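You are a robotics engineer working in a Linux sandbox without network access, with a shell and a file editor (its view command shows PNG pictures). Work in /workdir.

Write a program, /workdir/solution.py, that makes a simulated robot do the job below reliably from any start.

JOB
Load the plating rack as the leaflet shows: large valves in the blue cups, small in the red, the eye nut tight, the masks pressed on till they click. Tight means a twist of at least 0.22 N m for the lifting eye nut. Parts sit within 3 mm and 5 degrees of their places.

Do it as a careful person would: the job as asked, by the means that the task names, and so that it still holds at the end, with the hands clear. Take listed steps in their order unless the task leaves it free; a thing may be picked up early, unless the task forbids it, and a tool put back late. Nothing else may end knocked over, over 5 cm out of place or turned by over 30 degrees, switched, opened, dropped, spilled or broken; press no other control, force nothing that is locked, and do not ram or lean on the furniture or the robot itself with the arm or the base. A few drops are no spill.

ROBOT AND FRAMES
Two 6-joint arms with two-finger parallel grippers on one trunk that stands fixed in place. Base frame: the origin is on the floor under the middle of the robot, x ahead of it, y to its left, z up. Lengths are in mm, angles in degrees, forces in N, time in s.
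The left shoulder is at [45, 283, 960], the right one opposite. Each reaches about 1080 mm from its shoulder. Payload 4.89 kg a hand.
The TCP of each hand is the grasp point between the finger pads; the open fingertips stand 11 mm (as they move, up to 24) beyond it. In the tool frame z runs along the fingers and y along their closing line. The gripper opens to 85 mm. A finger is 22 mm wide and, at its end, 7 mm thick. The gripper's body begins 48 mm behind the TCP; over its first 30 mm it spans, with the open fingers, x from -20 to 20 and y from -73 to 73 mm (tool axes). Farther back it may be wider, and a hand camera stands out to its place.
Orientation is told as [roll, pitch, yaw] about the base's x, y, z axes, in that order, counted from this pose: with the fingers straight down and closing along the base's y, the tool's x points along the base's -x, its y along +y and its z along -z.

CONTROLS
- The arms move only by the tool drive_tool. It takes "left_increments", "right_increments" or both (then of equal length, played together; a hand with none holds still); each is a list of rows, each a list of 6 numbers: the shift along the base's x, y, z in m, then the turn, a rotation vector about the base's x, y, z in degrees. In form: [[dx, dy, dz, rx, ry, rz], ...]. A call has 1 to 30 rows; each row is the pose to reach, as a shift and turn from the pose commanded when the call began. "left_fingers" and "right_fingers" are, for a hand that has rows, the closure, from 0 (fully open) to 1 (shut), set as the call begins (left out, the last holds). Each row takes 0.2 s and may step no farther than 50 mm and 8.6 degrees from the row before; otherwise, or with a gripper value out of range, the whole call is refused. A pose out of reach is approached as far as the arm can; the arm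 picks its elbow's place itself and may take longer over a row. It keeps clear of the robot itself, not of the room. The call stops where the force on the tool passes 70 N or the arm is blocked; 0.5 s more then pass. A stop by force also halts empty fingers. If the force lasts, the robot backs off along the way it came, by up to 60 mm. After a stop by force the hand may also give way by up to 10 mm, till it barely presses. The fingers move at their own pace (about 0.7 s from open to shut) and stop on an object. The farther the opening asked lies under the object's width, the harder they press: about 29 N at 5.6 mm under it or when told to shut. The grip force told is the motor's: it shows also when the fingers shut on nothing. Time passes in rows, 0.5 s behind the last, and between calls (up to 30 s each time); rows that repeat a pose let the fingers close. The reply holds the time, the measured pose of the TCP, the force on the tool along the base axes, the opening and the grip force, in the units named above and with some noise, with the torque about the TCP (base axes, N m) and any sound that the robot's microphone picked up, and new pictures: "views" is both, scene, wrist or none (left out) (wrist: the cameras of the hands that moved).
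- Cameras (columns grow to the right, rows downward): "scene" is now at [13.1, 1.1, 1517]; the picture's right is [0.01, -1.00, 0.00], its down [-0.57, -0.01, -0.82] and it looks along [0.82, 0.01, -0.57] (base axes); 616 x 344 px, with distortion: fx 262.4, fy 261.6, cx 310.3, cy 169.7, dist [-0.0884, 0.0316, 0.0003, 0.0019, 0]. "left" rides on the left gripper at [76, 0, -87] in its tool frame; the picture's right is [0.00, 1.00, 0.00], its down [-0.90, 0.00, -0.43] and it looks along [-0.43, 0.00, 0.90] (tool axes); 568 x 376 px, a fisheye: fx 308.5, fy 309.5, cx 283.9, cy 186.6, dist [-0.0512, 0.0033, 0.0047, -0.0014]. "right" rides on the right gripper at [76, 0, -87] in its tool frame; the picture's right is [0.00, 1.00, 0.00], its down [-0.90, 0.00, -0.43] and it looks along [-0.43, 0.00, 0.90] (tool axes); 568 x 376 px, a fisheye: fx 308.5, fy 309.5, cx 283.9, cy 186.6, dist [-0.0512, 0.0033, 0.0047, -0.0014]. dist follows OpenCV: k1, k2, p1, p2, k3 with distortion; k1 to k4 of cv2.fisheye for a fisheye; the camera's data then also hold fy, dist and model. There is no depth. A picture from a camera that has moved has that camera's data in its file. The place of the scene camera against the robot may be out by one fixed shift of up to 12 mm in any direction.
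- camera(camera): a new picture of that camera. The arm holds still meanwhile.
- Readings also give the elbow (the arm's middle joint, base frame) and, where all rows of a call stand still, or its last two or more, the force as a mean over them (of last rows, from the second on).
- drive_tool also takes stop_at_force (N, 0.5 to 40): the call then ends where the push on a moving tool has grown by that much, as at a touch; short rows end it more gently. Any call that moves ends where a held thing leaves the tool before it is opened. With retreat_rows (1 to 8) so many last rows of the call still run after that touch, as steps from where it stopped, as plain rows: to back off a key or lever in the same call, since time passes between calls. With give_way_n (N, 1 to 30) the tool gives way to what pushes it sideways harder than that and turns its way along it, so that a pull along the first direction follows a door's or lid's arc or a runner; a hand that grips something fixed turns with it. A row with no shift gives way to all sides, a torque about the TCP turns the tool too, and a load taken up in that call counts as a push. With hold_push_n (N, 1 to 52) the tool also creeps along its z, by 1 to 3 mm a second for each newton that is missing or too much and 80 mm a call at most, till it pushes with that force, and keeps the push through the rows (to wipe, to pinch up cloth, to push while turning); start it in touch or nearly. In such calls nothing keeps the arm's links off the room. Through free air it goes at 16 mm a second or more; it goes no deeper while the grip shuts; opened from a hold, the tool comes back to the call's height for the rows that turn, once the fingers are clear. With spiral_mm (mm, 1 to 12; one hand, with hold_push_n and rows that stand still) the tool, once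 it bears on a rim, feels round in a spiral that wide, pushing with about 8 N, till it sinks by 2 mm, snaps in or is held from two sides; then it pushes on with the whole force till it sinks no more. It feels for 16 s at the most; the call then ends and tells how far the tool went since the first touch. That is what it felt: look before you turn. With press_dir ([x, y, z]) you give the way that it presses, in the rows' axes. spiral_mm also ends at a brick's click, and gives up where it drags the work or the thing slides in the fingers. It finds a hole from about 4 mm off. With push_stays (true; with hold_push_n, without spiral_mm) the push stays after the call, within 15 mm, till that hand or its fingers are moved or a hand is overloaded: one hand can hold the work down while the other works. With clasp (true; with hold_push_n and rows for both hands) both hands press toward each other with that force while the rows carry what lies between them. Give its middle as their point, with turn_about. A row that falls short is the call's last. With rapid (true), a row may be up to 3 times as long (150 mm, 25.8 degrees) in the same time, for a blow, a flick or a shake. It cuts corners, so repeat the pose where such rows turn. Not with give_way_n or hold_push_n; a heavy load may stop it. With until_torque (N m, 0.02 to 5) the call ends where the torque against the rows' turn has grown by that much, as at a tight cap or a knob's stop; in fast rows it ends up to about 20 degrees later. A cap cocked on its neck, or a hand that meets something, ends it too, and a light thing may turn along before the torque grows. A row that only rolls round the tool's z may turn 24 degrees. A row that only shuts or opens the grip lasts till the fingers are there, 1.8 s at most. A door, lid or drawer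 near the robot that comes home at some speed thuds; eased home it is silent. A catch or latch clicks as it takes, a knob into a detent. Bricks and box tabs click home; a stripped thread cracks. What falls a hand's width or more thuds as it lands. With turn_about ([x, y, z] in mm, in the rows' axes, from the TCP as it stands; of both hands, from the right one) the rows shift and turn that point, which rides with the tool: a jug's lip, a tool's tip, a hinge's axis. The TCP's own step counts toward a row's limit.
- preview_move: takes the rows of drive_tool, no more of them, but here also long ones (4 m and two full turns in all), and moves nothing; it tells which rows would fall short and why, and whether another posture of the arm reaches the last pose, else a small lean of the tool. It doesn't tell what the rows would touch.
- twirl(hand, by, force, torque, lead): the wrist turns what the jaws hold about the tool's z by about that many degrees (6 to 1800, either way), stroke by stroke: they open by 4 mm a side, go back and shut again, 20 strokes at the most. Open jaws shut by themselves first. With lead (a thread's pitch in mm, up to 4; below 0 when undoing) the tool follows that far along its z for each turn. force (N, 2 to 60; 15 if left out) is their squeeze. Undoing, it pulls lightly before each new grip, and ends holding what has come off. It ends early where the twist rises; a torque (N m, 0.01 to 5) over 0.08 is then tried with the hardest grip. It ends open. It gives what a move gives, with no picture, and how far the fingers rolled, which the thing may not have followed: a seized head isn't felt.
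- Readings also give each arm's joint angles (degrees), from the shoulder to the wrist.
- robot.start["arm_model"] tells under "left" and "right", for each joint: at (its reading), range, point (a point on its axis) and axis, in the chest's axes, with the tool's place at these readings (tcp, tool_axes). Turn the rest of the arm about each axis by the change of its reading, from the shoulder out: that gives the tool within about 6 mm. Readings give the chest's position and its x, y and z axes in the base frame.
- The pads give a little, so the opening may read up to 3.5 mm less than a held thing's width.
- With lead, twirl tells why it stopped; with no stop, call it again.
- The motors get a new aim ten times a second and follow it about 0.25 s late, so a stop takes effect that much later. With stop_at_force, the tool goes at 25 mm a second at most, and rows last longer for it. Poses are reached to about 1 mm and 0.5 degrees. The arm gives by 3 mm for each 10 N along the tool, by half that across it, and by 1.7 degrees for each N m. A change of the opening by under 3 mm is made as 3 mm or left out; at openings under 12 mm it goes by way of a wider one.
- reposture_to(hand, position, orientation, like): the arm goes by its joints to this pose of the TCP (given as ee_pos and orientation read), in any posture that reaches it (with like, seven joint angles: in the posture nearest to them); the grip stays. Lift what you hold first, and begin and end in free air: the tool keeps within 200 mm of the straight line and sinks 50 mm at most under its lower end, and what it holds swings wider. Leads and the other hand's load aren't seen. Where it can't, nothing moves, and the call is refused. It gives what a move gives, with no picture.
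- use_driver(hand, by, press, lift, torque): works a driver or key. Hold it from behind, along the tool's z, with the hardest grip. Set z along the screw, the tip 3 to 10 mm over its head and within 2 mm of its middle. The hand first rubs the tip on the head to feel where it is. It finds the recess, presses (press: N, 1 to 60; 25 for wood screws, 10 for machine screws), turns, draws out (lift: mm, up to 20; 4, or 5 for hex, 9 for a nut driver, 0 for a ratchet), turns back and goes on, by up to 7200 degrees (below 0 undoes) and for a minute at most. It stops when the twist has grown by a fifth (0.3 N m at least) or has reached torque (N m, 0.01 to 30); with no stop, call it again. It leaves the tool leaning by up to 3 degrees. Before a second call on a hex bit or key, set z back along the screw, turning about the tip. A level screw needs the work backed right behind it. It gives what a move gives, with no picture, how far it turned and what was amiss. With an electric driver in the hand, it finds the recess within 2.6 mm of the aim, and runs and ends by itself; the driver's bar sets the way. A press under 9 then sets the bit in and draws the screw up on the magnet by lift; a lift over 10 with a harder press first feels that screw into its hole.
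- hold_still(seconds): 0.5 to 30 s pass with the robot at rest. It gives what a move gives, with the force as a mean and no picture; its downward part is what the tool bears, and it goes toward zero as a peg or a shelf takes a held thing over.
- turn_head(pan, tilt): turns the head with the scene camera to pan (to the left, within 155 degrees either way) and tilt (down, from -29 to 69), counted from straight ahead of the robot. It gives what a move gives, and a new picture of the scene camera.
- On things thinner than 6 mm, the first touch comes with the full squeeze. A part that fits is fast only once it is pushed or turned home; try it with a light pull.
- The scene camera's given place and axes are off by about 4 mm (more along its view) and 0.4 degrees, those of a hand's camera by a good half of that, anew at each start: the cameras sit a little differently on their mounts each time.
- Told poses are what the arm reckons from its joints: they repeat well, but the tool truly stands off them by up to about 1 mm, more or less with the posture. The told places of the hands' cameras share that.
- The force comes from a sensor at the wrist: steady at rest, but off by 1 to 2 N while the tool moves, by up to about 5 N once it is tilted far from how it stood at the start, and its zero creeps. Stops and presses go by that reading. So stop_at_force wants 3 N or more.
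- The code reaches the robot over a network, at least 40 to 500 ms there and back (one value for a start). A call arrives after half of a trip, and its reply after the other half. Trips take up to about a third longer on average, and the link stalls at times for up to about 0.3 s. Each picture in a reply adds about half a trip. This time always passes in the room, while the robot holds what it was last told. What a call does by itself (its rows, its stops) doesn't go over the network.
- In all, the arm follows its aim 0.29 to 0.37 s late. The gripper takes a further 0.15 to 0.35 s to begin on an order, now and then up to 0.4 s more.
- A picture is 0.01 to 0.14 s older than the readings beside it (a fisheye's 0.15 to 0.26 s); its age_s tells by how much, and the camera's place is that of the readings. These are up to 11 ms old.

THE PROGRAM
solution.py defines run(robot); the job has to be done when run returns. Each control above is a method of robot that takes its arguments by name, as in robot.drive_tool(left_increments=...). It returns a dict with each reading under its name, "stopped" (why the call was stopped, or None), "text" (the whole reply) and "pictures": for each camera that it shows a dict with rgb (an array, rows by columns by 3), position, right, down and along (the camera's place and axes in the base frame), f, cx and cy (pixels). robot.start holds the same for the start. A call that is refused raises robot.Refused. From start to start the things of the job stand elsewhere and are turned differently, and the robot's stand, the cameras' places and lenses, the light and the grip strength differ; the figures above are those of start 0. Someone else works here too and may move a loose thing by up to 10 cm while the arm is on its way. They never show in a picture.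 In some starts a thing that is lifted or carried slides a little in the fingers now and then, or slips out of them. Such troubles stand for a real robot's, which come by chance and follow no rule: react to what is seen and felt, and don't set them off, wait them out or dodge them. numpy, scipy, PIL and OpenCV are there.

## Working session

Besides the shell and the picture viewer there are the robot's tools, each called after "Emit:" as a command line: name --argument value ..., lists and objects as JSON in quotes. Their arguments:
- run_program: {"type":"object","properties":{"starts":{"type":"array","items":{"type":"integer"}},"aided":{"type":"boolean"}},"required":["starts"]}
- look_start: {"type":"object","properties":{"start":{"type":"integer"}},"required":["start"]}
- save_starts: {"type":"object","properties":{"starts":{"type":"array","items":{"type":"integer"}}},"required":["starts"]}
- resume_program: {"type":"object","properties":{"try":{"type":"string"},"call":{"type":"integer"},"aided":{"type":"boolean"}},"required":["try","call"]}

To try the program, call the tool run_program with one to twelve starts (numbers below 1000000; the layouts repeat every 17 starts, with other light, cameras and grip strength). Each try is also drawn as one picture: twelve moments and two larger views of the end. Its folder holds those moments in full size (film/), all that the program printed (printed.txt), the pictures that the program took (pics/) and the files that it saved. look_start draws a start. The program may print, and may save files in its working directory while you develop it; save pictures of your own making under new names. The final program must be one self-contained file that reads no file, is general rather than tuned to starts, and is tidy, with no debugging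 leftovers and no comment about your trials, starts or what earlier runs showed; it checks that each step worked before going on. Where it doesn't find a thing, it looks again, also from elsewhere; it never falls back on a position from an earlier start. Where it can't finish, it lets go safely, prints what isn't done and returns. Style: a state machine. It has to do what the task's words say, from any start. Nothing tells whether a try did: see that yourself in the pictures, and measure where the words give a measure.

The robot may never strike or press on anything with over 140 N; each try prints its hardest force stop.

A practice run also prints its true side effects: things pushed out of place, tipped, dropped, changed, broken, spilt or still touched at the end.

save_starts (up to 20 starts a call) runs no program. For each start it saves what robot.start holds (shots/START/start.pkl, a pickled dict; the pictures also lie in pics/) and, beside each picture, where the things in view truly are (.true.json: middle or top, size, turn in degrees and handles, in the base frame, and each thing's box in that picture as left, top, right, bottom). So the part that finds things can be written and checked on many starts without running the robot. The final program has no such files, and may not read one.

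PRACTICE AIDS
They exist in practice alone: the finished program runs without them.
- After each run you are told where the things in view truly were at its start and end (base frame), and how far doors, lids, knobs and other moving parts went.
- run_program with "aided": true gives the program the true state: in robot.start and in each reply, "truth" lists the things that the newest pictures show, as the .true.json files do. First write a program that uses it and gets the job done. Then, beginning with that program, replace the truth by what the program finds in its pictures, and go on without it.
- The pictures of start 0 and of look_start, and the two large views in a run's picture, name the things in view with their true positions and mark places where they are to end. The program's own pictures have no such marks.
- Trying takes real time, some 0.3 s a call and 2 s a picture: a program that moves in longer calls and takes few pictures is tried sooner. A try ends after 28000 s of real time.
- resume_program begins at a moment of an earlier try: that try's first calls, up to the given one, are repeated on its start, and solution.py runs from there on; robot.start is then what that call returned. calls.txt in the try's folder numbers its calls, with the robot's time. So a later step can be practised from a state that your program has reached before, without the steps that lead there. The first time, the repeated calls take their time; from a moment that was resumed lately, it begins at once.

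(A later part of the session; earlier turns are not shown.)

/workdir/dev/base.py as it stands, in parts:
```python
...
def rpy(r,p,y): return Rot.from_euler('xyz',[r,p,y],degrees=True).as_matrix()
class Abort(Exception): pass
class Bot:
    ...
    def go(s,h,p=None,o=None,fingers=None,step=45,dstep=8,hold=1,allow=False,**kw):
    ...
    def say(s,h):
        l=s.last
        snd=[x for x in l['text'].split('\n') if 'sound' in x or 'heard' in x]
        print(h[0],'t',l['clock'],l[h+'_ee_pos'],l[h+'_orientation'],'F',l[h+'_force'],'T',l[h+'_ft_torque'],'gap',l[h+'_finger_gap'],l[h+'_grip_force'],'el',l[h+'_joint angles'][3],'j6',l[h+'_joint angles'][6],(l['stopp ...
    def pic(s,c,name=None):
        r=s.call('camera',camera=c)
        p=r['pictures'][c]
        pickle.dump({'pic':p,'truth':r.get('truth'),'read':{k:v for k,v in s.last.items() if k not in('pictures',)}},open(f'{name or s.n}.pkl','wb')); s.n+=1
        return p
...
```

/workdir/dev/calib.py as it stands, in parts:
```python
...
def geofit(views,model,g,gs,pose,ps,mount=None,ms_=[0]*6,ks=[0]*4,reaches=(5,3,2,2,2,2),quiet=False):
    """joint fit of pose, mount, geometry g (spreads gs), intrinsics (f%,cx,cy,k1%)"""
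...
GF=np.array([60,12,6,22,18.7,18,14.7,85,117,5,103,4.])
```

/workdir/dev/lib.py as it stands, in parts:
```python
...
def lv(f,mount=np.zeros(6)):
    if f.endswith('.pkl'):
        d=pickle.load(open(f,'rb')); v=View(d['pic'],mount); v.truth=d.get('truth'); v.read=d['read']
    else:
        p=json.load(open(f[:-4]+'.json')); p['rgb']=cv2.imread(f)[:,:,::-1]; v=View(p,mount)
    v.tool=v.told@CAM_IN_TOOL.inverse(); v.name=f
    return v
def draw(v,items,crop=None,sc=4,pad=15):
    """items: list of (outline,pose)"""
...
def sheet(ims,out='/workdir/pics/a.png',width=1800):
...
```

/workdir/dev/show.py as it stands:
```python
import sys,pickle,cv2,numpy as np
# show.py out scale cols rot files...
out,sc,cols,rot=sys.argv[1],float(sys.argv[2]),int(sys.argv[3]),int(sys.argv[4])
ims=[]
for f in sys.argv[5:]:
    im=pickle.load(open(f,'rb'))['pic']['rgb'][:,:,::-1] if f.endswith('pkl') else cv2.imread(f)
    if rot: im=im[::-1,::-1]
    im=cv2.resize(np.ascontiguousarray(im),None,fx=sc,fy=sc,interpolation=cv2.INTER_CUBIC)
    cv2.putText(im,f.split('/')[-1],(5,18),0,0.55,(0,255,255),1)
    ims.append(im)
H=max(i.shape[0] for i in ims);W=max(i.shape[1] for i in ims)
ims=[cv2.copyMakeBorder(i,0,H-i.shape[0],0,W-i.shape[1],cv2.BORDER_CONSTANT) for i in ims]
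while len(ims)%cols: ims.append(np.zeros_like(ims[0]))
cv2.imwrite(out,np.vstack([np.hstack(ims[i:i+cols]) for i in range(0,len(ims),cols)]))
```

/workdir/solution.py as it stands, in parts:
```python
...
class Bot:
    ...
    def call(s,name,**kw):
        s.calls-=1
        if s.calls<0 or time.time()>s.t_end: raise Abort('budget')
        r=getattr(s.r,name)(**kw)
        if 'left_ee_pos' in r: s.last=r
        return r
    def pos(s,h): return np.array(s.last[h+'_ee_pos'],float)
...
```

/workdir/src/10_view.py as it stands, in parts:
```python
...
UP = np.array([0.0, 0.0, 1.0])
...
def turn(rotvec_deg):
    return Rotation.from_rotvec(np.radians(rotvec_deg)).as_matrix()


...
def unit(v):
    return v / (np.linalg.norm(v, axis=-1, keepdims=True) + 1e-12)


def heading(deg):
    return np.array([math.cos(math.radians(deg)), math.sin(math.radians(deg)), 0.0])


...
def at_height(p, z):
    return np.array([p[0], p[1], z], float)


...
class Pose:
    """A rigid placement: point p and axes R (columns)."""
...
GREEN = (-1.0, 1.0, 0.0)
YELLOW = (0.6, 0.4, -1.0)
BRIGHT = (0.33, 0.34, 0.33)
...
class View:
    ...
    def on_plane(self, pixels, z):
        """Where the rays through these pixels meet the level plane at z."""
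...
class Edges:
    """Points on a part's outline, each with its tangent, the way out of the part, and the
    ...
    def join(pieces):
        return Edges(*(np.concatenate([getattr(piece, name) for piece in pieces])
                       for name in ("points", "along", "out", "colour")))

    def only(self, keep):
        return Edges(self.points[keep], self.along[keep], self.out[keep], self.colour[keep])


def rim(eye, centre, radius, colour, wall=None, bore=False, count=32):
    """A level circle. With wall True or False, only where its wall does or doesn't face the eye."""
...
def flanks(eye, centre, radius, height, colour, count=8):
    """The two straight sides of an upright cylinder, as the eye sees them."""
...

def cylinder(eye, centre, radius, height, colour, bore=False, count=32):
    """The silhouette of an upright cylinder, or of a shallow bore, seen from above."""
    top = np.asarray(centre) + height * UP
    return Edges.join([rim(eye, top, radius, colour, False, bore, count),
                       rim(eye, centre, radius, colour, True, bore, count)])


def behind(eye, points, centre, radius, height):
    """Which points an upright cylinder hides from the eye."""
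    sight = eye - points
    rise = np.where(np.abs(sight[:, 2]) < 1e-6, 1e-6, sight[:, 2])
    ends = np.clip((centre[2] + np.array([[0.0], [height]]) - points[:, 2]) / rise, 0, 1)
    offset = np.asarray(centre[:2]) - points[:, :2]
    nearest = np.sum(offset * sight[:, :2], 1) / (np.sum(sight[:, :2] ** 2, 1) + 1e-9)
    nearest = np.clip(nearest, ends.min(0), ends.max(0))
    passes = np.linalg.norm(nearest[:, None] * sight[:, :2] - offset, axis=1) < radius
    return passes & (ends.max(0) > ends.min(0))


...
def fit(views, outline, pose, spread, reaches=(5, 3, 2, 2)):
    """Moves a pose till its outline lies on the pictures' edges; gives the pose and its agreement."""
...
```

View /workdir/pics/a.png

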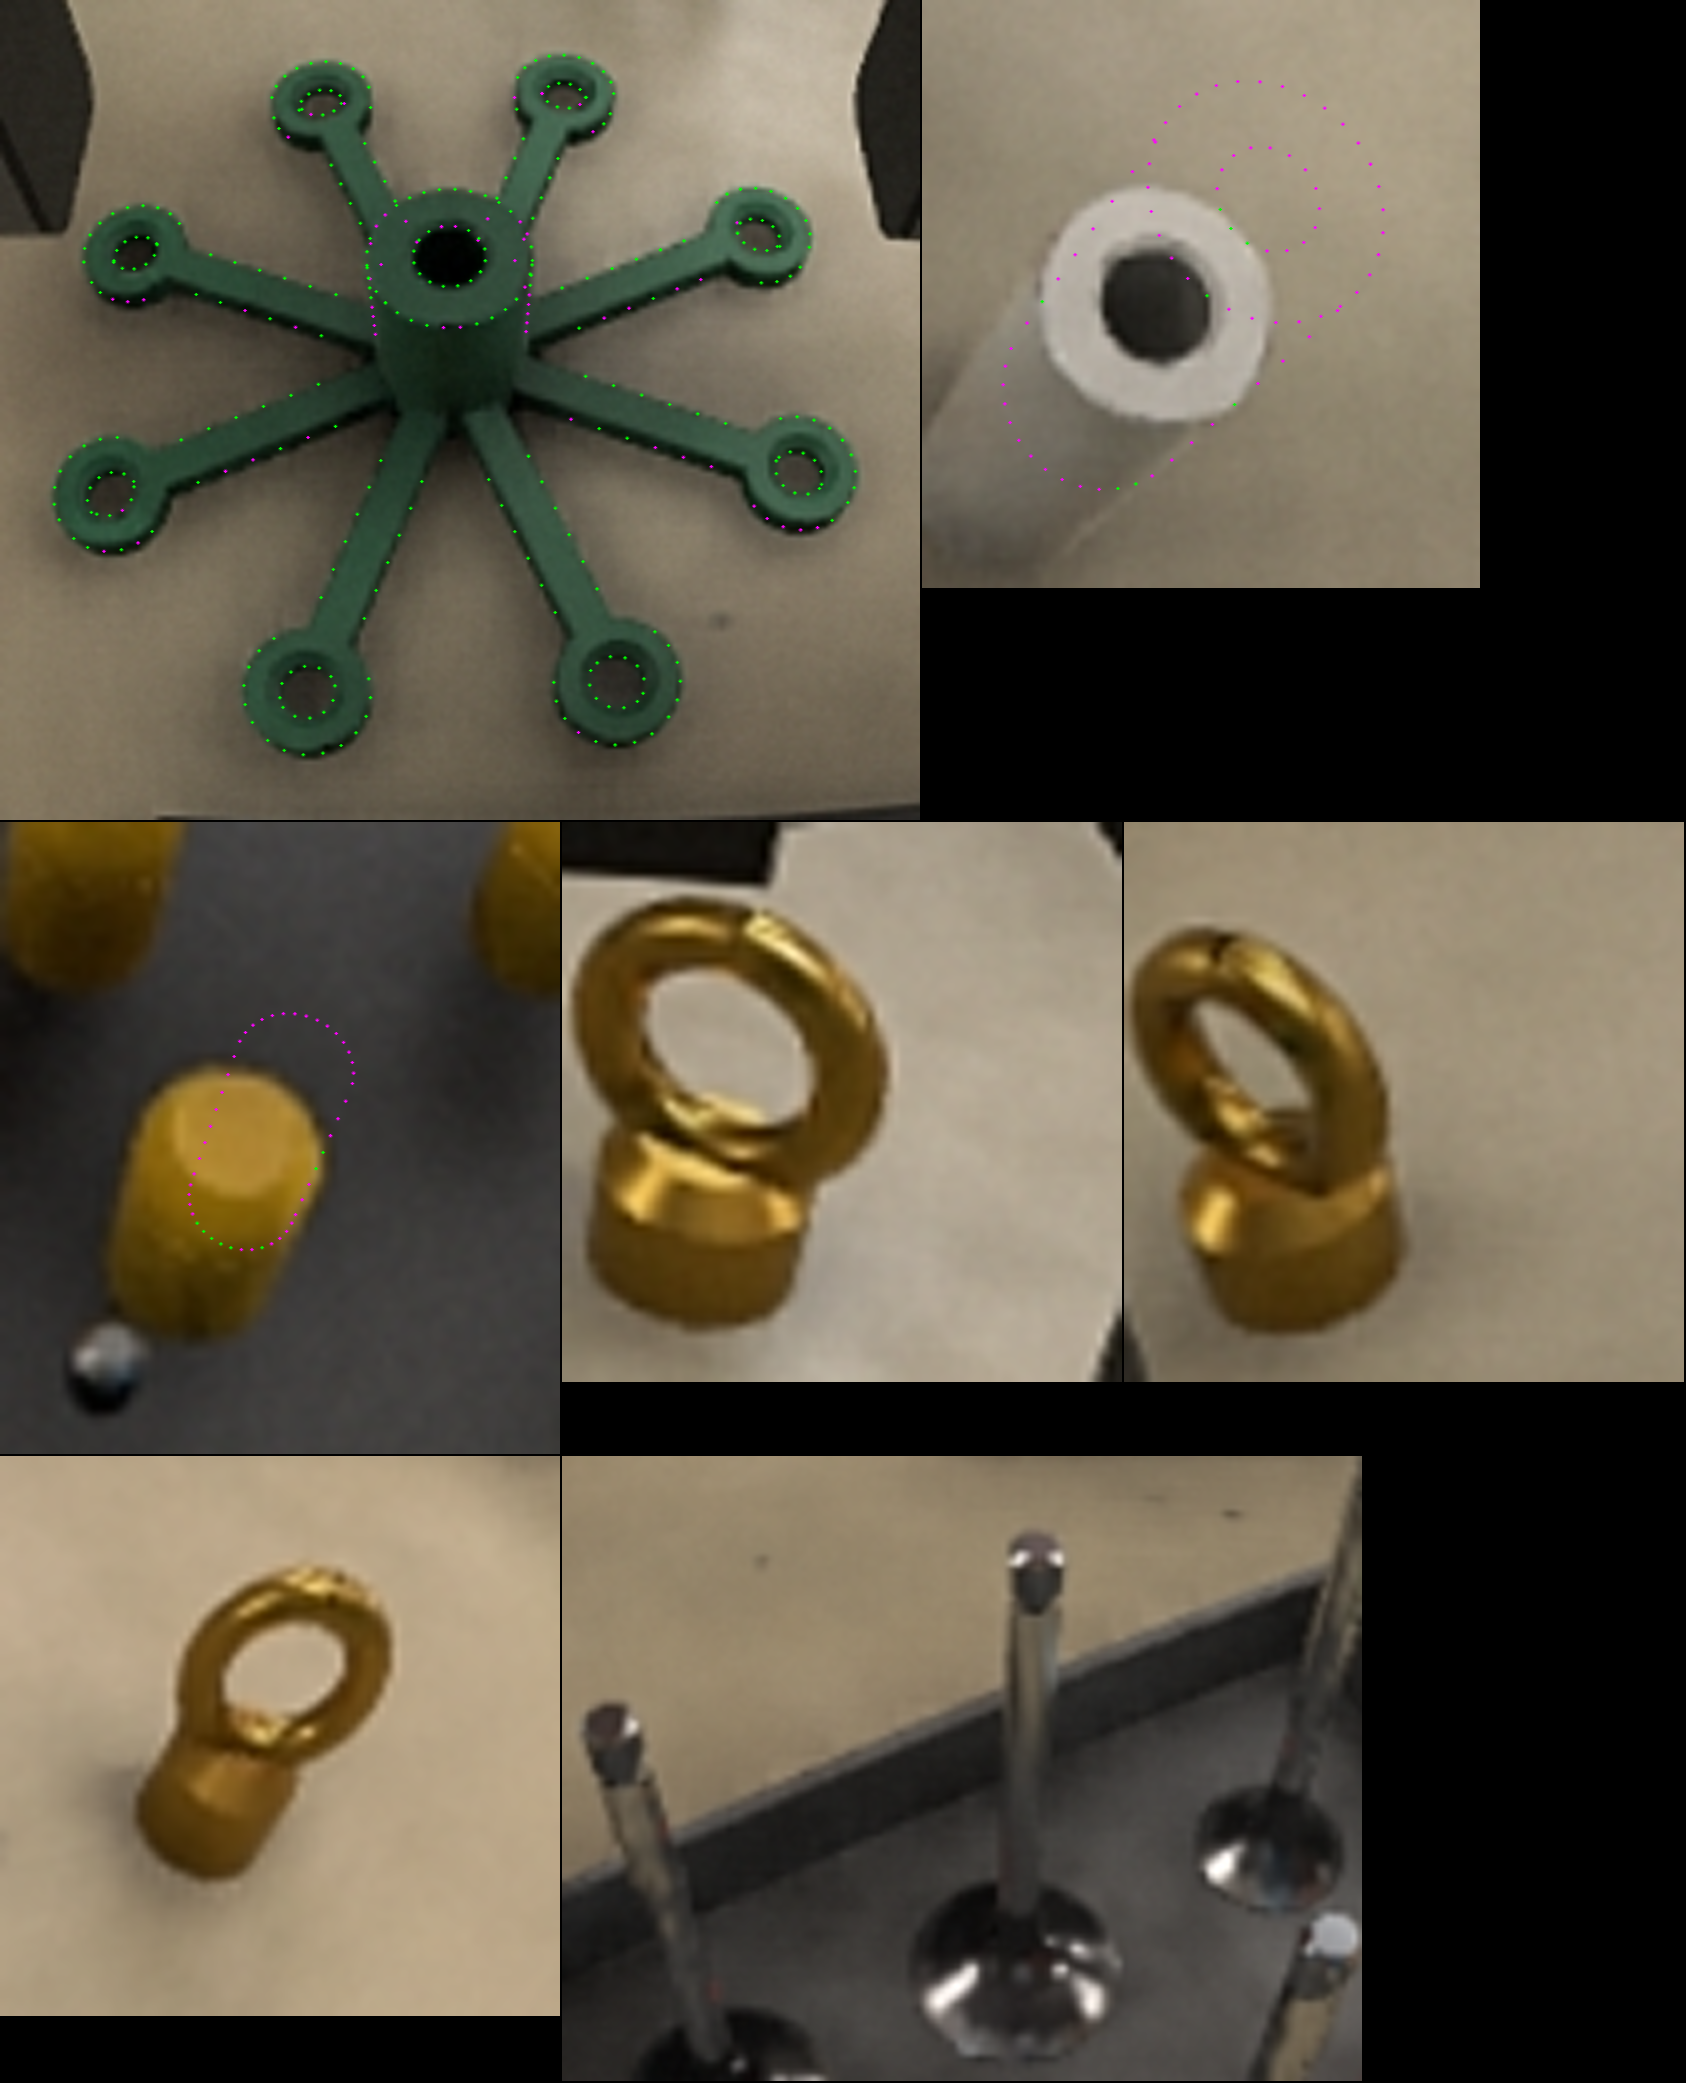

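```bash
cd /workdir; sed -i "s/        print(h\[0\],'t'/        log(h[0],'t'/; s/^class Abort/def log(*a): print(*a,file=open('log.txt','a'))\nclass Abort/" dev/base.py; cat dev/base.py > solution.py; cat >> solution.py <<'E'
def main(robot):
    b=Bot(robot,110,600)
    h='right'; o=[0,-25,25]
    b.go(h,[840,-35,920],o,fingers=0.5); b.pic(h,'f0')
    b.go(h,[918,0,890],o,step=25); b.pic(h,'f1')
    b.go(h,[918,0,828],o,step=5,stop_at_force=8)
    b.go(h,fingers=1,hold=4)
    b.go(h,[918,0,836],step=4)
    b.go(h,[690,0,836],step=20)
    b.go(h,[690,0,828],step=3)
    b.go(h,fingers=0.5,hold=3)
    b.go(h,[690,0,900],fingers=0)
    for n,(p,o) in enumerate([([690,0,895],[0,0,-50]),([700,-40,950],[0,0,30]),([690,0,895],[0,0,110]),([680,0,890],[0,-30,20])]):
        b.go(h,p,o); b.pic(h,f'rc{n}')
    b.go(h,[780,-200,890],[0,0,0])
    for n,(p,o) in enumerate([([850,-215,815],[0,0,0]),([850,-215,815],[0,0,70]),([850,-215,815],[0,-30,0])]):
        b.go(h,p,o,step=20); b.pic(h,f'mask{n}')
    b.go(h,[850,-300,860],[0,0,0],step=25)
    for n,(p,o) in enumerate([([874,-345,835],[0,0,0]),([874,-345,835],[0,0,-70]),([860,-345,835],[0,-30,0])]):
        b.go(h,p,o,step=20); b.pic(h,f'sleeve{n}')
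    b.go(h,[900,-330,870],[0,-30,0],step=25)
    for n,(p,o) in enumerate([([1000,-315,830],[0,-25,0]),([1000,-315,830],[0,-35,40]),([1000,-315,830],[0,-35,-30])]):
        b.go(h,p,o,step=20); b.pic(h,f'nut{n}')
    for n,(p,o) in enumerate([([1020,-200,820],[0,-32,12]),([980,-200,820],[0,-20,20]),([1010,-200,830],[0,-38,-10])]):
        b.go(h,p,o,step=20); b.pic(h,f'spider{n}')
    b.go(h,[700,-350,950],[0,0,0])
    h='left'
    b.go(h,[690,100,950],[0,0,0])
    for n,(p,o) in enumerate([([690,0,895],[0,0,50]),([700,40,950],[0,0,-30]),([690,0,895],[0,0,-110]),([680,0,890],[0,-30,-20])]):
        b.go(h,p,o); b.pic(h,f'lc{n}')
    b.go(h,[760,200,920],[0,0,0])
    for n,(p,o) in enumerate([([817,199,885],[0,0,0]),([837,249,885],[0,0,-70]),([837,249,885],[0,0,70]),([837,249,885],[0,-25,0])]):
        b.go(h,p,o,step=25); b.pic(h,f'valve{n}')
E
```

```text
(no output)
```

Emit:
run_program --starts '[12]' --aided true

```text
start 12: the program ran to its end; ended at 14 s after 8 calls; force stops 0; side effects: none; picture: runs/006_start12/film.png
truly, at the start (base frame, mm): plating rack foot middle [918.0, 0.0, 798.0], turned -92.0 degrees; unplated intake valve middle [879.0, 348.0, 796.0], turned -113.0 degrees; unplated exhaust valve middle [837.0, 249.0, 796.0], turned -113.0 degrees; unplated intake valve middle [914.0, 275.0, 796.0], turned -113.0 degrees; unplated exhaust valve middle [858.0, 299.0, 796.0], turned -113.0 degrees; unplated intake valve middle [817.0, 199.0, 796.0], turned -113.0 degrees; unplated exhaust valve middle [935.0, 325.0, 796.0], turned -113.0 degrees; unplated intake valve middle [893.0, 226.0, 796.0], turned -113.0 degrees; unplated exhaust valve middle [872.0, 176.0, 796.0], turned -113.0 degrees; spacer sleeve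 middle [874.0, -345.0, 769.0], turned -96.0 degrees; stem spider middle [1033.0, -197.0, 757.0], turned -86.0 degrees; tip mask middle [835.0, -155.0, 759.0], turned -90.0 degrees; tip mask middle [825.0, -193.0, 759.0], turned -94.0 degrees; tip mask middle [828.0, -241.0, 759.0], turned -102.0 degrees; tip mask middle [835.0, -275.0, 759.0], turned -90.0 degrees; tip mask middle [875.0, -155.0, 759.0], turned -90.0 degrees
truly, at the end (base frame, mm): plating rack foot middle [894.0, 4.0, 798.0], turned -92.0 degrees; unplated intake valve middle [879.0, 348.0, 796.0], turned -113.0 degrees; unplated exhaust valve middle [837.0, 249.0, 796.0], turned -113.0 degrees; unplated intake valve middle [914.0, 275.0, 796.0], turned -113.0 degrees; unplated exhaust valve middle [858.0, 299.0, 796.0], turned -113.0 degrees; unplated intake valve middle [817.0, 199.0, 796.0], turned -113.0 degrees; unplated exhaust valve middle [935.0, 325.0, 796.0], turned -113.0 degrees; unplated intake valve middle [893.0, 226.0, 796.0], turned -113.0 degrees; unplated exhaust valve middle [872.0, 176.0, 796.0], turned -113.0 degrees; spacer sleeve middle [874.0, -345.0, 769.0], turned -96.0 degrees; stem spider middle [1033.0, -197.0, 757.0], turned -86.0 degrees; tip mask middle [835.0, -155.0, 759.0], turned -90.0 degrees; tip mask middle [825.0, -193.0, 759.0], turned -94.0 degrees; tip mask middle [828.0, -241.0, 759.0], turned -102.0 degrees; tip mask middle [835.0, -275.0, 759.0], turned -90.0 degrees; tip mask middle [875.0, -155.0, 759.0], turned -90.0 degrees
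ABORT stopped in row 5 (right hand): the held thing left the tool; the commanded pose is now the measured one
wall 12.395029783248901
```

```bash
cd /workdir; cut -c1-230 runs/006_start12/log.txt; python3 dev/show.py pics/a.png 1.2 2 1 runs/006_start12/f[01].pkl
```

```text
r t 2.9 [839.6, -34.5, 919.5] [-0.1, -24.9, 25.2] F [0.8, -0.3, -0.7] T [0.08, 0.09, 0.05] gap 42.8 0.0 el 67.7 j6 -8.0 
r t 5.0 [917.5, -0.2, 889.4] [-0.1, -25.0, 25.2] F [0.3, -0.3, -0.7] T [0.06, 0.02, 0.05] gap 42.8 0.0 el 43.5 j6 -7.3 
r t 8.8 [918.1, -0.3, 827.7] [0.0, -25.0, 25.2] F [0.3, -0.2, -0.1] T [0.03, 0.05, 0.04] gap 42.8 0.1 el 45.7 j6 -7.3 
r t 11.1 [918.2, -0.3, 827.9] [0.0, -25.0, 25.2] F [0.5, -0.1, 0.1] T [0.09, 0.14, 0.09] gap 10.0 43.9 el 45.6 j6 -7.3 
r t 12.5 [919.3, -0.2, 829.5] [0.0, -24.8, 25.1] F [0.4, -0.2, -17.5] T [0.05, 0.04, 0.03] gap 10.0 44.1 el 45.3 j6 -7.3 
r t 14.1 [825.2, 0.1, 839.4] [-0.1, -25.3, 25.1] F [0.9, -0.5, -0.6] T [0.08, 0.1, 0.04] gap 0.0 35.4 el 70.0 j6 -5.3 stopped in row 5 (right hand): the held thing left the tool; the commanded pose is now the
```

View /workdir/runs/006_start12/film.png

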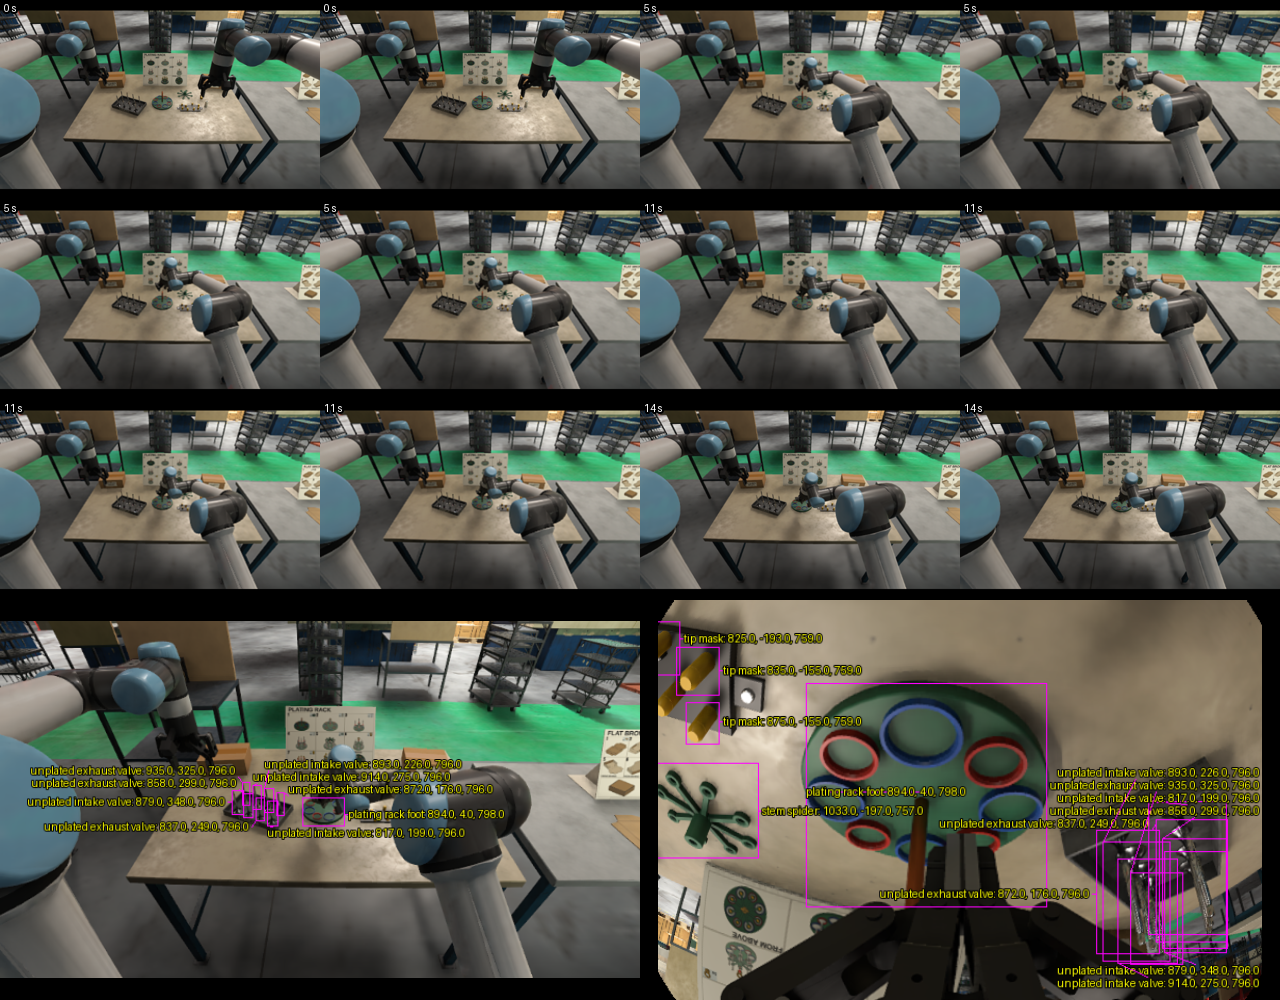

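```bash
cd /workdir; python3 - <<'E'
s=open('solution.py').read()
a=s.index("    b.go(h,[840,-35,920]"); e=s.index("    b.go(h,fingers=0.5,hold=3)")
s=s[:a]+'''    f=np.array([918.,0,0])
    b.go(h,[840,-35,920],o,fingers=0.5); b.pic(h,'f0')
    for k in range(3):
        b.go(h,f+[0,0,890],o,step=25,fingers=.5); b.pic(h,f'f1{k}')
        b.go(h,f+[0,0,828],o,step=5,stop_at_force=8)
        b.go(h,fingers=1,hold=4)
        b.go(h,f+[0,0,844],step=4,allow=True)
        if not b.last['stopped']: b.go(h,[690,0,844],step=15,allow=True)
        if not b.last['stopped']: break
        b.go(h,[*b.pos(h)[:2],890],fingers=.5,step=15); b.pic(h,f'slip{k}')
        t=[t for t in b.call('camera',camera='scene')['truth'] if 'foot' in t['name']][0]; log(t)
        f=np.array([*t['centre'][:2],0])
    b.go(h,[690,0,828],step=3)
'''+s[e:]
open('solution.py','w').write(s)
E
```

```text
(no output)
```

Emit:
run_program --starts '[12]' --aided true

```text
start 12: the program ran to its end; ended at 106 s after 65 calls; force stops 0; side effects: none; picture: runs/007_start12/film.png
truly, at the start (base frame, mm): plating rack foot middle [918.0, 0.0, 798.0], turned -92.0 degrees; unplated intake valve middle [879.0, 348.0, 796.0], turned -113.0 degrees; unplated exhaust valve middle [837.0, 249.0, 796.0], turned -113.0 degrees; unplated intake valve middle [914.0, 275.0, 796.0], turned -113.0 degrees; unplated exhaust valve middle [858.0, 299.0, 796.0], turned -113.0 degrees; unplated intake valve middle [817.0, 199.0, 796.0], turned -113.0 degrees; unplated exhaust valve middle [935.0, 325.0, 796.0], turned -113.0 degrees; unplated intake valve middle [893.0, 226.0, 796.0], turned -113.0 degrees; unplated exhaust valve middle [872.0, 176.0, 796.0], turned -113.0 degrees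; spacer sleeve middle [874.0, -345.0, 769.0], turned -96.0 degrees; stem spider middle [1033.0, -197.0, 757.0], turned -86.0 degrees; tip mask middle [835.0, -155.0, 759.0], turned -90.0 degrees; tip mask middle [825.0, -193.0, 759.0], turned -94.0 degrees; tip mask middle [828.0, -241.0, 759.0], turned -102.0 degrees; tip mask middle [835.0, -275.0, 759.0], turned -90.0 degrees; tip mask middle [875.0, -155.0, 759.0], turned -90.0 degrees
truly, at the end (base frame, mm): plating rack foot middle [690.0, 1.0, 798.0], turned -92.0 degrees; unplated intake valve middle [879.0, 348.0, 796.0], turned -113.0 degrees; unplated exhaust valve middle [837.0, 249.0, 796.0], turned -113.0 degrees; unplated intake valve middle [914.0, 275.0, 796.0], turned -113.0 degrees; unplated exhaust valve middle [858.0, 299.0, 796.0], turned -113.0 degrees; unplated intake valve middle [817.0, 199.0, 796.0], turned -113.0 degrees; unplated exhaust valve middle [935.0, 325.0, 796.0], turned -113.0 degrees; unplated intake valve middle [893.0, 226.0, 796.0], turned -113.0 degrees; unplated exhaust valve middle [872.0, 176.0, 796.0], turned -113.0 degrees; spacer sleeve middle [874.0, -345.0, 769.0], turned -96.0 degrees; stem spider middle [1033.0, -197.0, 757.0], turned -86.0 degrees; tip mask middle [835.0, -155.0, 759.0], turned -90.0 degrees; tip mask middle [825.0, -193.0, 759.0], turned -94.0 degrees; tip mask middle [828.0, -241.0, 759.0], turned -102.0 degrees; tip mask middle [835.0, -275.0, 759.0], turned -90.0 degrees; tip mask middle [875.0, -155.0, 759.0], turned -90.0 degrees
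wall 74.90590190887451
```

```bash
cd /workdir; R=runs/007_start12; cut -c1-200 $R/log.txt | head -18; python3 dev/show.py pics/a.png 0.8 4 1 $R/{mask,sleeve,nut,spider}[0-2].pkl $R/valve*.pkl
```

```text
r t 2.9 [839.6, -34.5, 919.5] [-0.1, -24.9, 25.2] F [0.8, -0.3, -0.7] T [0.08, 0.09, 0.05] gap 42.8 0.0 el 67.7 j6 -8.0 
r t 5.0 [917.5, -0.2, 889.4] [-0.1, -25.0, 25.2] F [0.3, -0.3, -0.7] T [0.06, 0.02, 0.05] gap 42.8 0.0 el 43.5 j6 -7.3 
r t 8.8 [918.1, -0.3, 827.7] [0.0, -25.0, 25.2] F [0.3, -0.2, -0.1] T [0.03, 0.05, 0.04] gap 42.8 0.1 el 45.7 j6 -7.3 
r t 11.1 [918.2, -0.3, 827.9] [0.0, -25.0, 25.2] F [0.5, -0.1, 0.1] T [0.09, 0.14, 0.09] gap 10.0 43.9 el 45.6 j6 -7.3 
r t 13.8 [918.2, 0.3, 843.6] [0.0, -24.9, 25.1] F [0.9, -0.3, -17.6] T [0.06, 0.08, 0.05] gap 10.0 44.1 el 45.2 j6 -7.2 
r t 17.9 [689.9, 0.5, 844.9] [0.0, -24.9, 25.2] F [0.9, -0.3, -17.2] T [0.07, 0.11, 0.07] gap 10.0 43.8 el 94.5 j6 -1.7 
r t 20.1 [690.0, -0.2, 828.2] [0.0, -24.9, 25.1] F [0.6, -0.2, -16.9] T [0.04, 0.09, 0.06] gap 10.0 44.2 el 94.8 j6 -1.7 
r t 23.2 [690.0, -0.1, 828.3] [0.0, -24.9, 25.1] F [0.6, -0.2, -0.2] T [0.05, 0.09, 0.03] gap 42.3 0.1 el 94.8 j6 -1.7 
r t 25.2 [689.8, -0.0, 900.0] [0.0, -25.0, 25.1] F [0.4, -0.2, -0.8] T [0.05, 0.04, 0.01] gap 84.8 0.1 el 92.8 j6 -1.7 
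r t 28.2 [690.0, -0.0, 894.9] [0.1, -0.2, -50.1] F [-0.1, -0.3, 0.1] T [0.04, -0.03, 0.0] gap 84.8 0.1 el 70.3 j6 73.7 
r t 31.3 [700.0, -40.2, 950.1] [0.0, -0.1, 29.9] F [-0.4, 0.0, -0.2] T [0.01, -0.04, 0.0] gap 84.8 0.0 el 69.1 j6 -9.6 
r t 34.5 [690.0, 0.1, 895.2] [0.2, 0.1, 110.1] F [-0.1, -0.3, 0.8] T [0.05, 0.0, 0.0] gap 84.8 0.0 el 69.8 j6 -86.5 
r t 38.0 [680.4, -0.2, 890.0] [0.1, -29.9, 20.0] F [0.5, -0.6, -0.3] T [0.08, 0.07, 0.07] gap 84.8 0.1 el 97.6 j6 3.9 
r t 40.2 [779.4, -200.4, 890.2] [-0.1, -0.2, -0.1] F [-0.1, -0.1, 0.1] T [0.02, -0.01, 0.03] gap 84.8 0.1 el 71.7 j6 6.8 
r t 42.4 [849.5, -214.9, 815.2] [-0.2, -0.2, 0.0] F [-0.4, -0.2, 0.3] T [0.04, -0.07, 0.02] gap 84.8 0.1 el 59.2 j6 5.2 
r t 45.3 [849.5, -214.8, 815.3] [-0.1, -0.3, 70.0] F [-0.3, -0.2, 0.5] T [0.04, -0.07, 0.01] gap 84.8 0.0 el 59.2 j6 -65.0 
r t 48.5 [849.8, -214.7, 814.6] [0.0, -30.2, 0.1] F [0.8, 0.0, -0.4] T [0.0, 0.08, 0.02] gap 84.8 0.2 el 85.7 j6 5.1 
r t 50.5 [849.6, -299.8, 860.5] [0.0, -0.1, 0.2] F [-0.1, 0.1, 0.0] T [-0.01, 0.0, 0.01] gap 84.8 0.1 el 61.7 j6 -1.2 
```

View /workdir/pics/a.png

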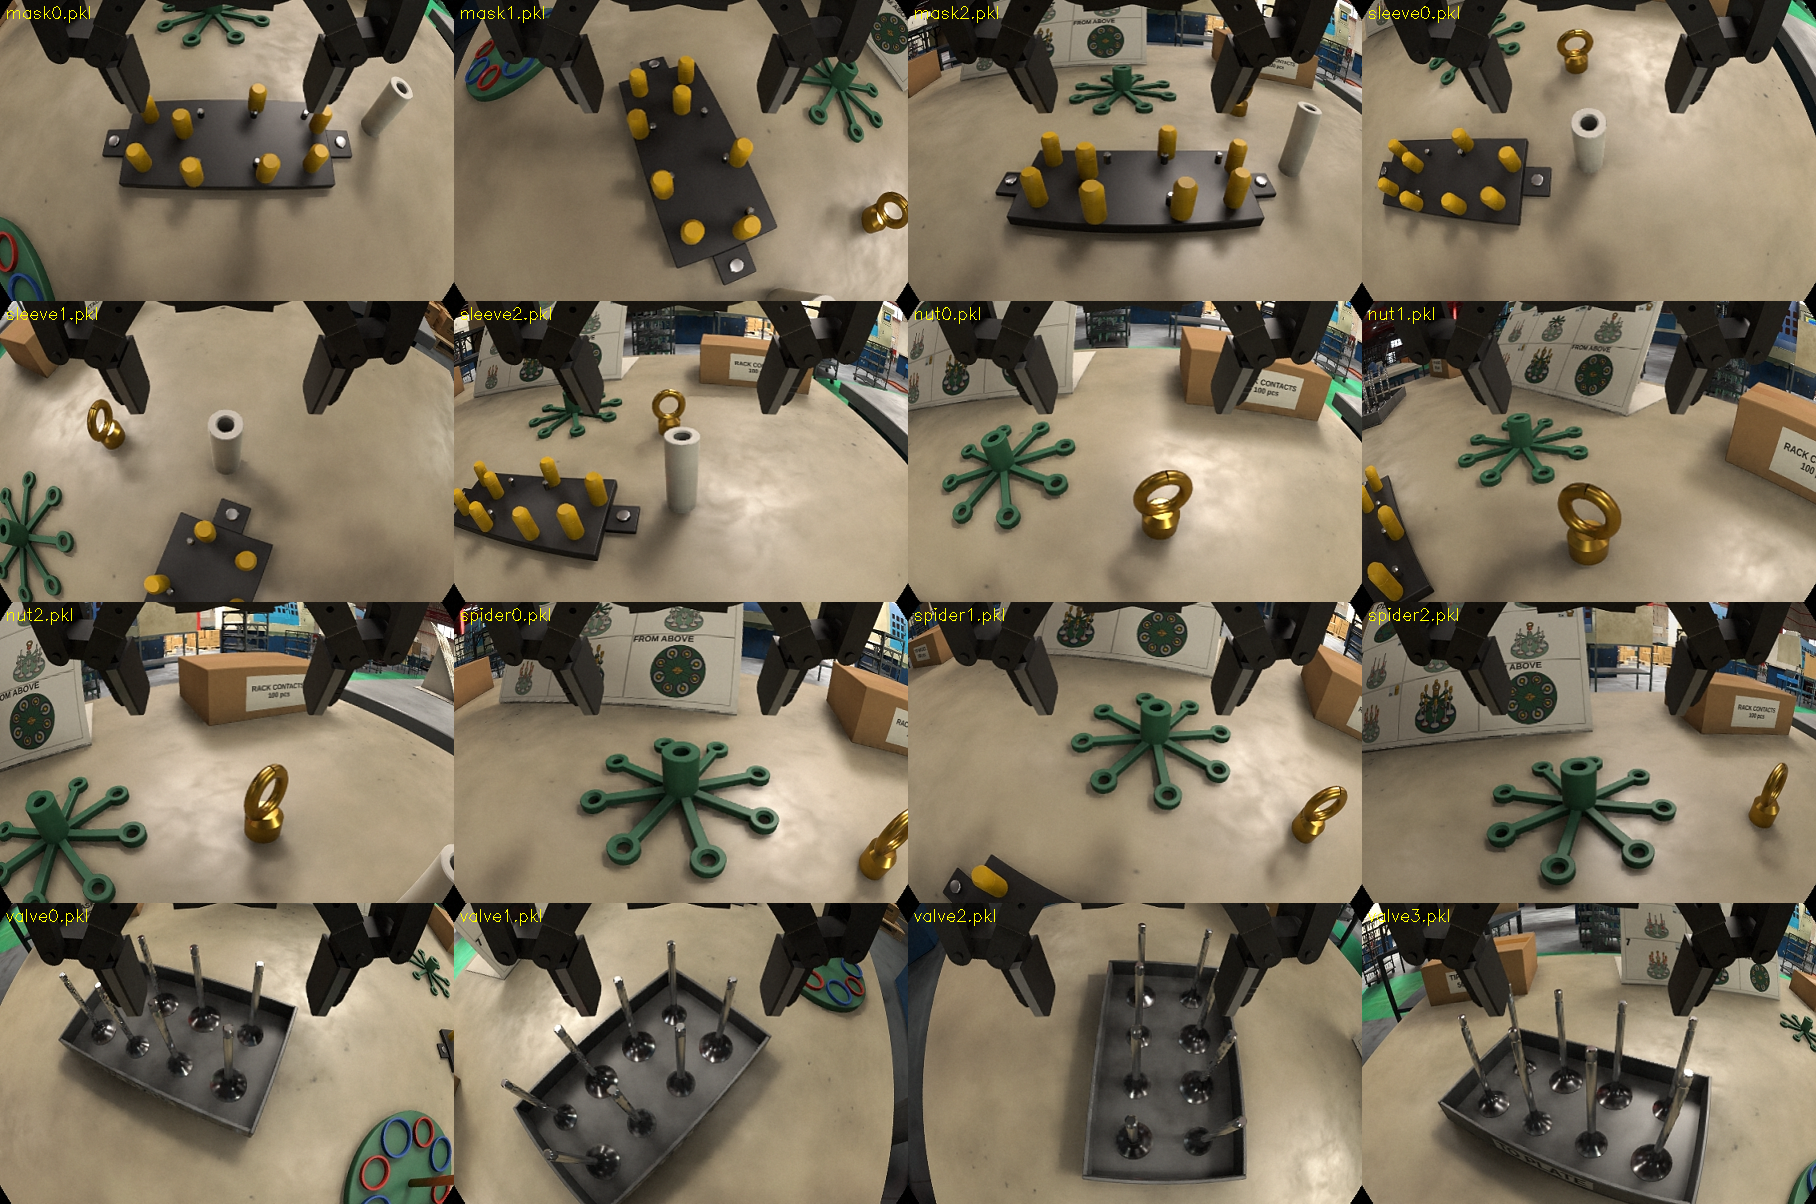

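```bash
cd /workdir; python3 - <<'E'
s=open('src/10_view.py').read()
a=s.index('def cylinder(eye'); b=s.index('def behind(')
s=s[:a]+'''def cylinder(eye, centre, radius, height, colour, bore=False, count=32):
    """The two ends of the silhouette of an upright cylinder, or of a shallow bore."""
    top = np.asarray(centre) + height * UP
    return Edges.join([rim(eye, top, radius, colour, bool(eye[2] < top[2]), bore, count),
                       rim(eye, centre, radius, colour, bool(eye[2] > centre[2]), bore, count)])


def wire(eye, points, along, radius, colour):
    """The two sides of a round wire through the points."""
    out = unit(np.cross(along, eye - points))
    return Edges.join([Edges(points + side * radius * out, along, side * out, colour) for side in (1, -1)])


'''+s[b:]
open('src/10_view.py','w').write(s)
E
cat > dev/cal4.py <<'E'
exec(open('/workdir/dev/calib.py').read())
R='runs/007_start12/'
M={}
for h in 'rl':
    for sel in ([0,1,2],[0,1,2,3]):
        views=[lv(R+f'{h}c{n}.pkl') for n in sel]
        P,M[h],g=geofit(views,foot,GF,[0]*12,Pose([690,1,740],turn(20.5*UP)),[9,9,0,0,0,9],None,[2.5]*3+[.25]*3,reaches=(8,5,3,2,2))
    geofit(views,foot,GF,[0]+[1]*11,P,[9,9,9,0,0,9],M[h],[9]*3+[1]*3)
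pickle.dump(M,open('dev/m12.pk','wb'))
m=M['r']; ims=[]
def spider(g):
    Rc,ro,ri,h,hr,hb,hh,w,ah=g
    def o(eye):
        P=[]
        for k in range(8):
            c=Rc*heading(45*k)
            e=cylinder(eye,c,ro,h,None,count=20); P.append(e.only(e.out@heading(45*k)>-.7))
            P.append(cylinder(eye,c,ri,h,GREEN,True,count=12))
            for s in(1,-1):
                out=s*heading(45*k+90); pts=np.linspace(22,46,6)[:,None]*heading(45*k)+w*out
                pts=pts+ah*UP*((eye-pts)@out<0)[:,None]
                P.append(Edges(pts,np.tile(heading(45*k),(6,1)),np.tile(out,(6,1)),None))
        P+=[rim(eye,hh*UP,hb,BRIGHT,bore=True,count=16),rim(eye,hh*UP,hr,None,count=32),flanks(eye,10*UP,hr,22,None)]
        return Edges.join(P)
    return o
views=[lv(R+n+'.pkl') for n in 'spider0 spider1 spider2 nut0 nut1 nut2'.split()]
P,_,g=geofit(views,spider,[60,9,4.5,5,12,5.5,34,3.3,5],[1]*9,Pose([1033,-197,740],turn(26.5*UP)),[9,9,0,0,0,9],m)
ims.append(draw(views[0],[(spider(g),P)],sc=3.5))
def sleeve(g):
    r,b,h=g
    return lambda eye: Edges.join([rim(eye,h*UP,r,None),rim(eye,h*UP,b,BRIGHT,bore=True,count=16),flanks(eye,[0,0,0],r,h,None),rim(eye,[0,0,0],r,None,True)])
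views=[lv(R+f'sleeve{n}.pkl') for n in range(3)]
P,_,g=geofit(views,sleeve,[11,5.5,58],[1,1,1],Pose([874,-345,740]),[9,9,0,0,0,0],m)
ims+=[draw(v,[(sleeve(g),P)],sc=4) for v in views[::2]]
def mask(g):
    r,h,r2,h2=g
    return lambda eye: Edges.join([rim(eye,h*UP,r,YELLOW,False,count=24).only(np.abs(rim(eye,h*UP,r,YELLOW,False,count=24).out@unit(at_height(eye,0)))<.6),rim(eye,h2*UP,r2,YELLOW,False,count=24),flanks(eye,[0,0,0],r,h,YELLOW),rim(eye,[0,0,0],r,YELLOW,True)])
views=[lv(R+f'mask{n}.pkl') for n in range(3)]
for xy in [(835,-155),(825,-193),(828,-241)]:
    P,_,g=geofit(views,mask,[6.5,20,5,23],[1,1,1,1],Pose([*xy,748]),[9,9,2,0,0,0],m)
ims+=[draw(v,[(mask(g),P)],sc=6) for v in views[::2]]
def nut(g):
    r,h,Rr,w,zc=g
    def o(eye):
        a=np.radians(np.arange(-45,226,10)); c=np.stack([0*a,np.cos(a),np.sin(a)],1); t=np.stack([0*a,-np.sin(a),np.cos(a)],1)
        return Edges.join([wire(eye,zc*UP+Rr*c,t,w,YELLOW),flanks(eye,[0,0,0],r,h,YELLOW,4),rim(eye,[0,0,0],r,YELLOW,True)])
    return o
views=[lv(R+n+'.pkl',m) for n in 'nut0 nut1 nut2 spider1 spider2'.split()]
c=views[0].on_plane([568-(1160-908)/.8,376-(528-301)/.8],742); print(c)
best=max((fit(views,nut([11,12,15,3.5,33]),Pose(at_height(c,740),turn(y*UP)),[9,9,0,0,0,20],(8,6,4,3,2)) for y in range(-45,46,15)),key=lambda t:t[1])
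P,_,g=geofit(views,nut,[11,12,15,3.5,33],[1,0,1,1,1],best[0],[9,9,0,0,0,9],m)
ims+=[draw(v,[(nut(g),P)],sc=5) for v in views[1:3]]
def valve(g):
    r,h,s,t=g
    return lambda eye: Edges.join([cylinder(eye,[0,0,0],r,h,None),flanks(eye,[0,0,20],s,72,None,12),rim(eye,t*UP,s-.5,None,False,count=12)])
views=[lv(R+f'valve{n}.pkl') for n in range(4)]
for xy,r in [((817,199),18),((893,226),18),((872,176),14),((837,249),14)]:
    P,_,g=geofit(views,valve,[r,2,3.5,104],[1,1,1,1],Pose([*xy,744]),[9,9,0,0,0,0],M['l'])
    if r==18 and xy[0]==817: ims+=[draw(views[3],[(valve(g),P)],sc=4)]
ims+=[draw(v,[(valve(g),P)],sc=4) for v in views[1::2]]
sheet(ims)
E
python3 dev/cal4.py
```

```text
[691.09  -0.6  740.  ] 20.48 mount [-1.65 -2.38 -4.5  -0.23  0.5  -0.17] k [0. 0. 0. 0.] g [ 60.   12.    6.   22.   18.7  18.   14.7  85.  117.    5.  103.    4. ] mad 0.241
[691.02  -0.63 740.  ] 20.34 mount [-1.33 -0.64 -4.41  0.13  0.42 -0.05] k [0. 0. 0. 0.] g [ 60.   12.    6.   22.   18.7  18.   14.7  85.  117.    5.  103.    4. ] mad 0.277
[691.11  -0.63 735.76] 20.38 mount [-1.36 -2.56 -3.37 -0.17  0.42 -0.08] k [0. 0. 0. 0.] g [ 60.    15.06   6.14  21.98  18.78  17.95  14.84  84.53 117.81   4.77 102.99   3.94] mad 0.245
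[689.64   0.31 740.  ] 21.09 mount [-1.67 -1.73 -0.17 -0.36  0.64 -0.3 ] k [0. 0. 0. 0.] g [ 60.   12.    6.   22.   18.7  18.   14.7  85.  117.    5.  103.    4. ] mad 0.242
[689.56   0.31 740.  ] 20.6 mount [-1.12 -1.75 -0.1  -0.39  0.46  0.14] k [0. 0. 0. 0.] g [ 60.   12.    6.   22.   18.7  18.   14.7  85.  117.    5.  103.    4. ] mad 0.266
[689.61   0.29 736.32] 20.55 mount [-1.02 -3.01  0.69 -0.6   0.43  0.18] k [0. 0. 0. 0.] g [ 60.    15.09   6.08  21.92  18.75  17.95  14.81  84.44 116.73   4.86 102.97   4.04] mad 0.251
[1033.88 -198.41  740.  ] 25.88 mount [-1.33 -0.64 -4.41  0.13  0.42 -0.05] k [0. 0. 0. 0.] g [59.99  9.32  5.07  5.55 11.96  4.95 33.48  3.16  5.66] mad 0.314
[ 874.81 -346.54  740.  ] 0.0 mount [-1.33 -0.64 -4.41  0.13  0.42 -0.05] k [0. 0. 0. 0.] g [10.7   5.39 58.09] mad 0.399
[ 836.21 -156.26  748.43] 0.0 mount [-1.33 -0.64 -4.41  0.13  0.42 -0.05] k [0. 0. 0. 0.] g [ 6.47 19.31  5.28 21.88] mad 0.136
[ 826.29 -194.14  748.43] 0.0 mount [-1.33 -0.64 -4.41  0.13  0.42 -0.05] k [0. 0. 0. 0.] g [ 6.42 19.84  6.12 20.93] mad 0.120
[ 828.76 -242.2   748.6 ] 0.0 mount [-1.33 -0.64 -4.41  0.13  0.42 -0.05] k [0. 0. 0. 0.] g [ 6.44 19.47  6.15 20.75] mad 0.139
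[ 978.09 -332.42  742.  ]
[ 981.41 -332.52  740.  ] 13.68 mount [-1.33 -0.64 -4.41  0.13  0.42 -0.05] k [0. 0. 0. 0.] g [11.43 12.   13.83  3.48 31.06] mad 0.332
[815.85 198.45 744.  ] 0.0 mount [-1.12 -1.75 -0.1  -0.39  0.46  0.14] k [0. 0. 0. 0.] g [ 17.91   1.5    3.27 103.54] mad 0.233
[892.36 225.09 744.  ] 0.0 mount [-1.12 -1.75 -0.1  -0.39  0.46  0.14] k [0. 0. 0. 0.] g [ 18.05   0.52   3.18 103.49] mad 0.326
[871.26 175.21 744.  ] 0.0 mount [-1.12 -1.75 -0.1  -0.39  0.46  0.14] k [0. 0. 0. 0.] g [ 13.91   1.17   3.22 103.74] mad 0.268
[836.78 248.23 744.  ] 0.0 mount [-1.12 -1.75 -0.1  -0.39  0.46  0.14] k [0. 0. 0. 0.] g [ 14.06   0.8    3.28 103.35] mad 0.291
```

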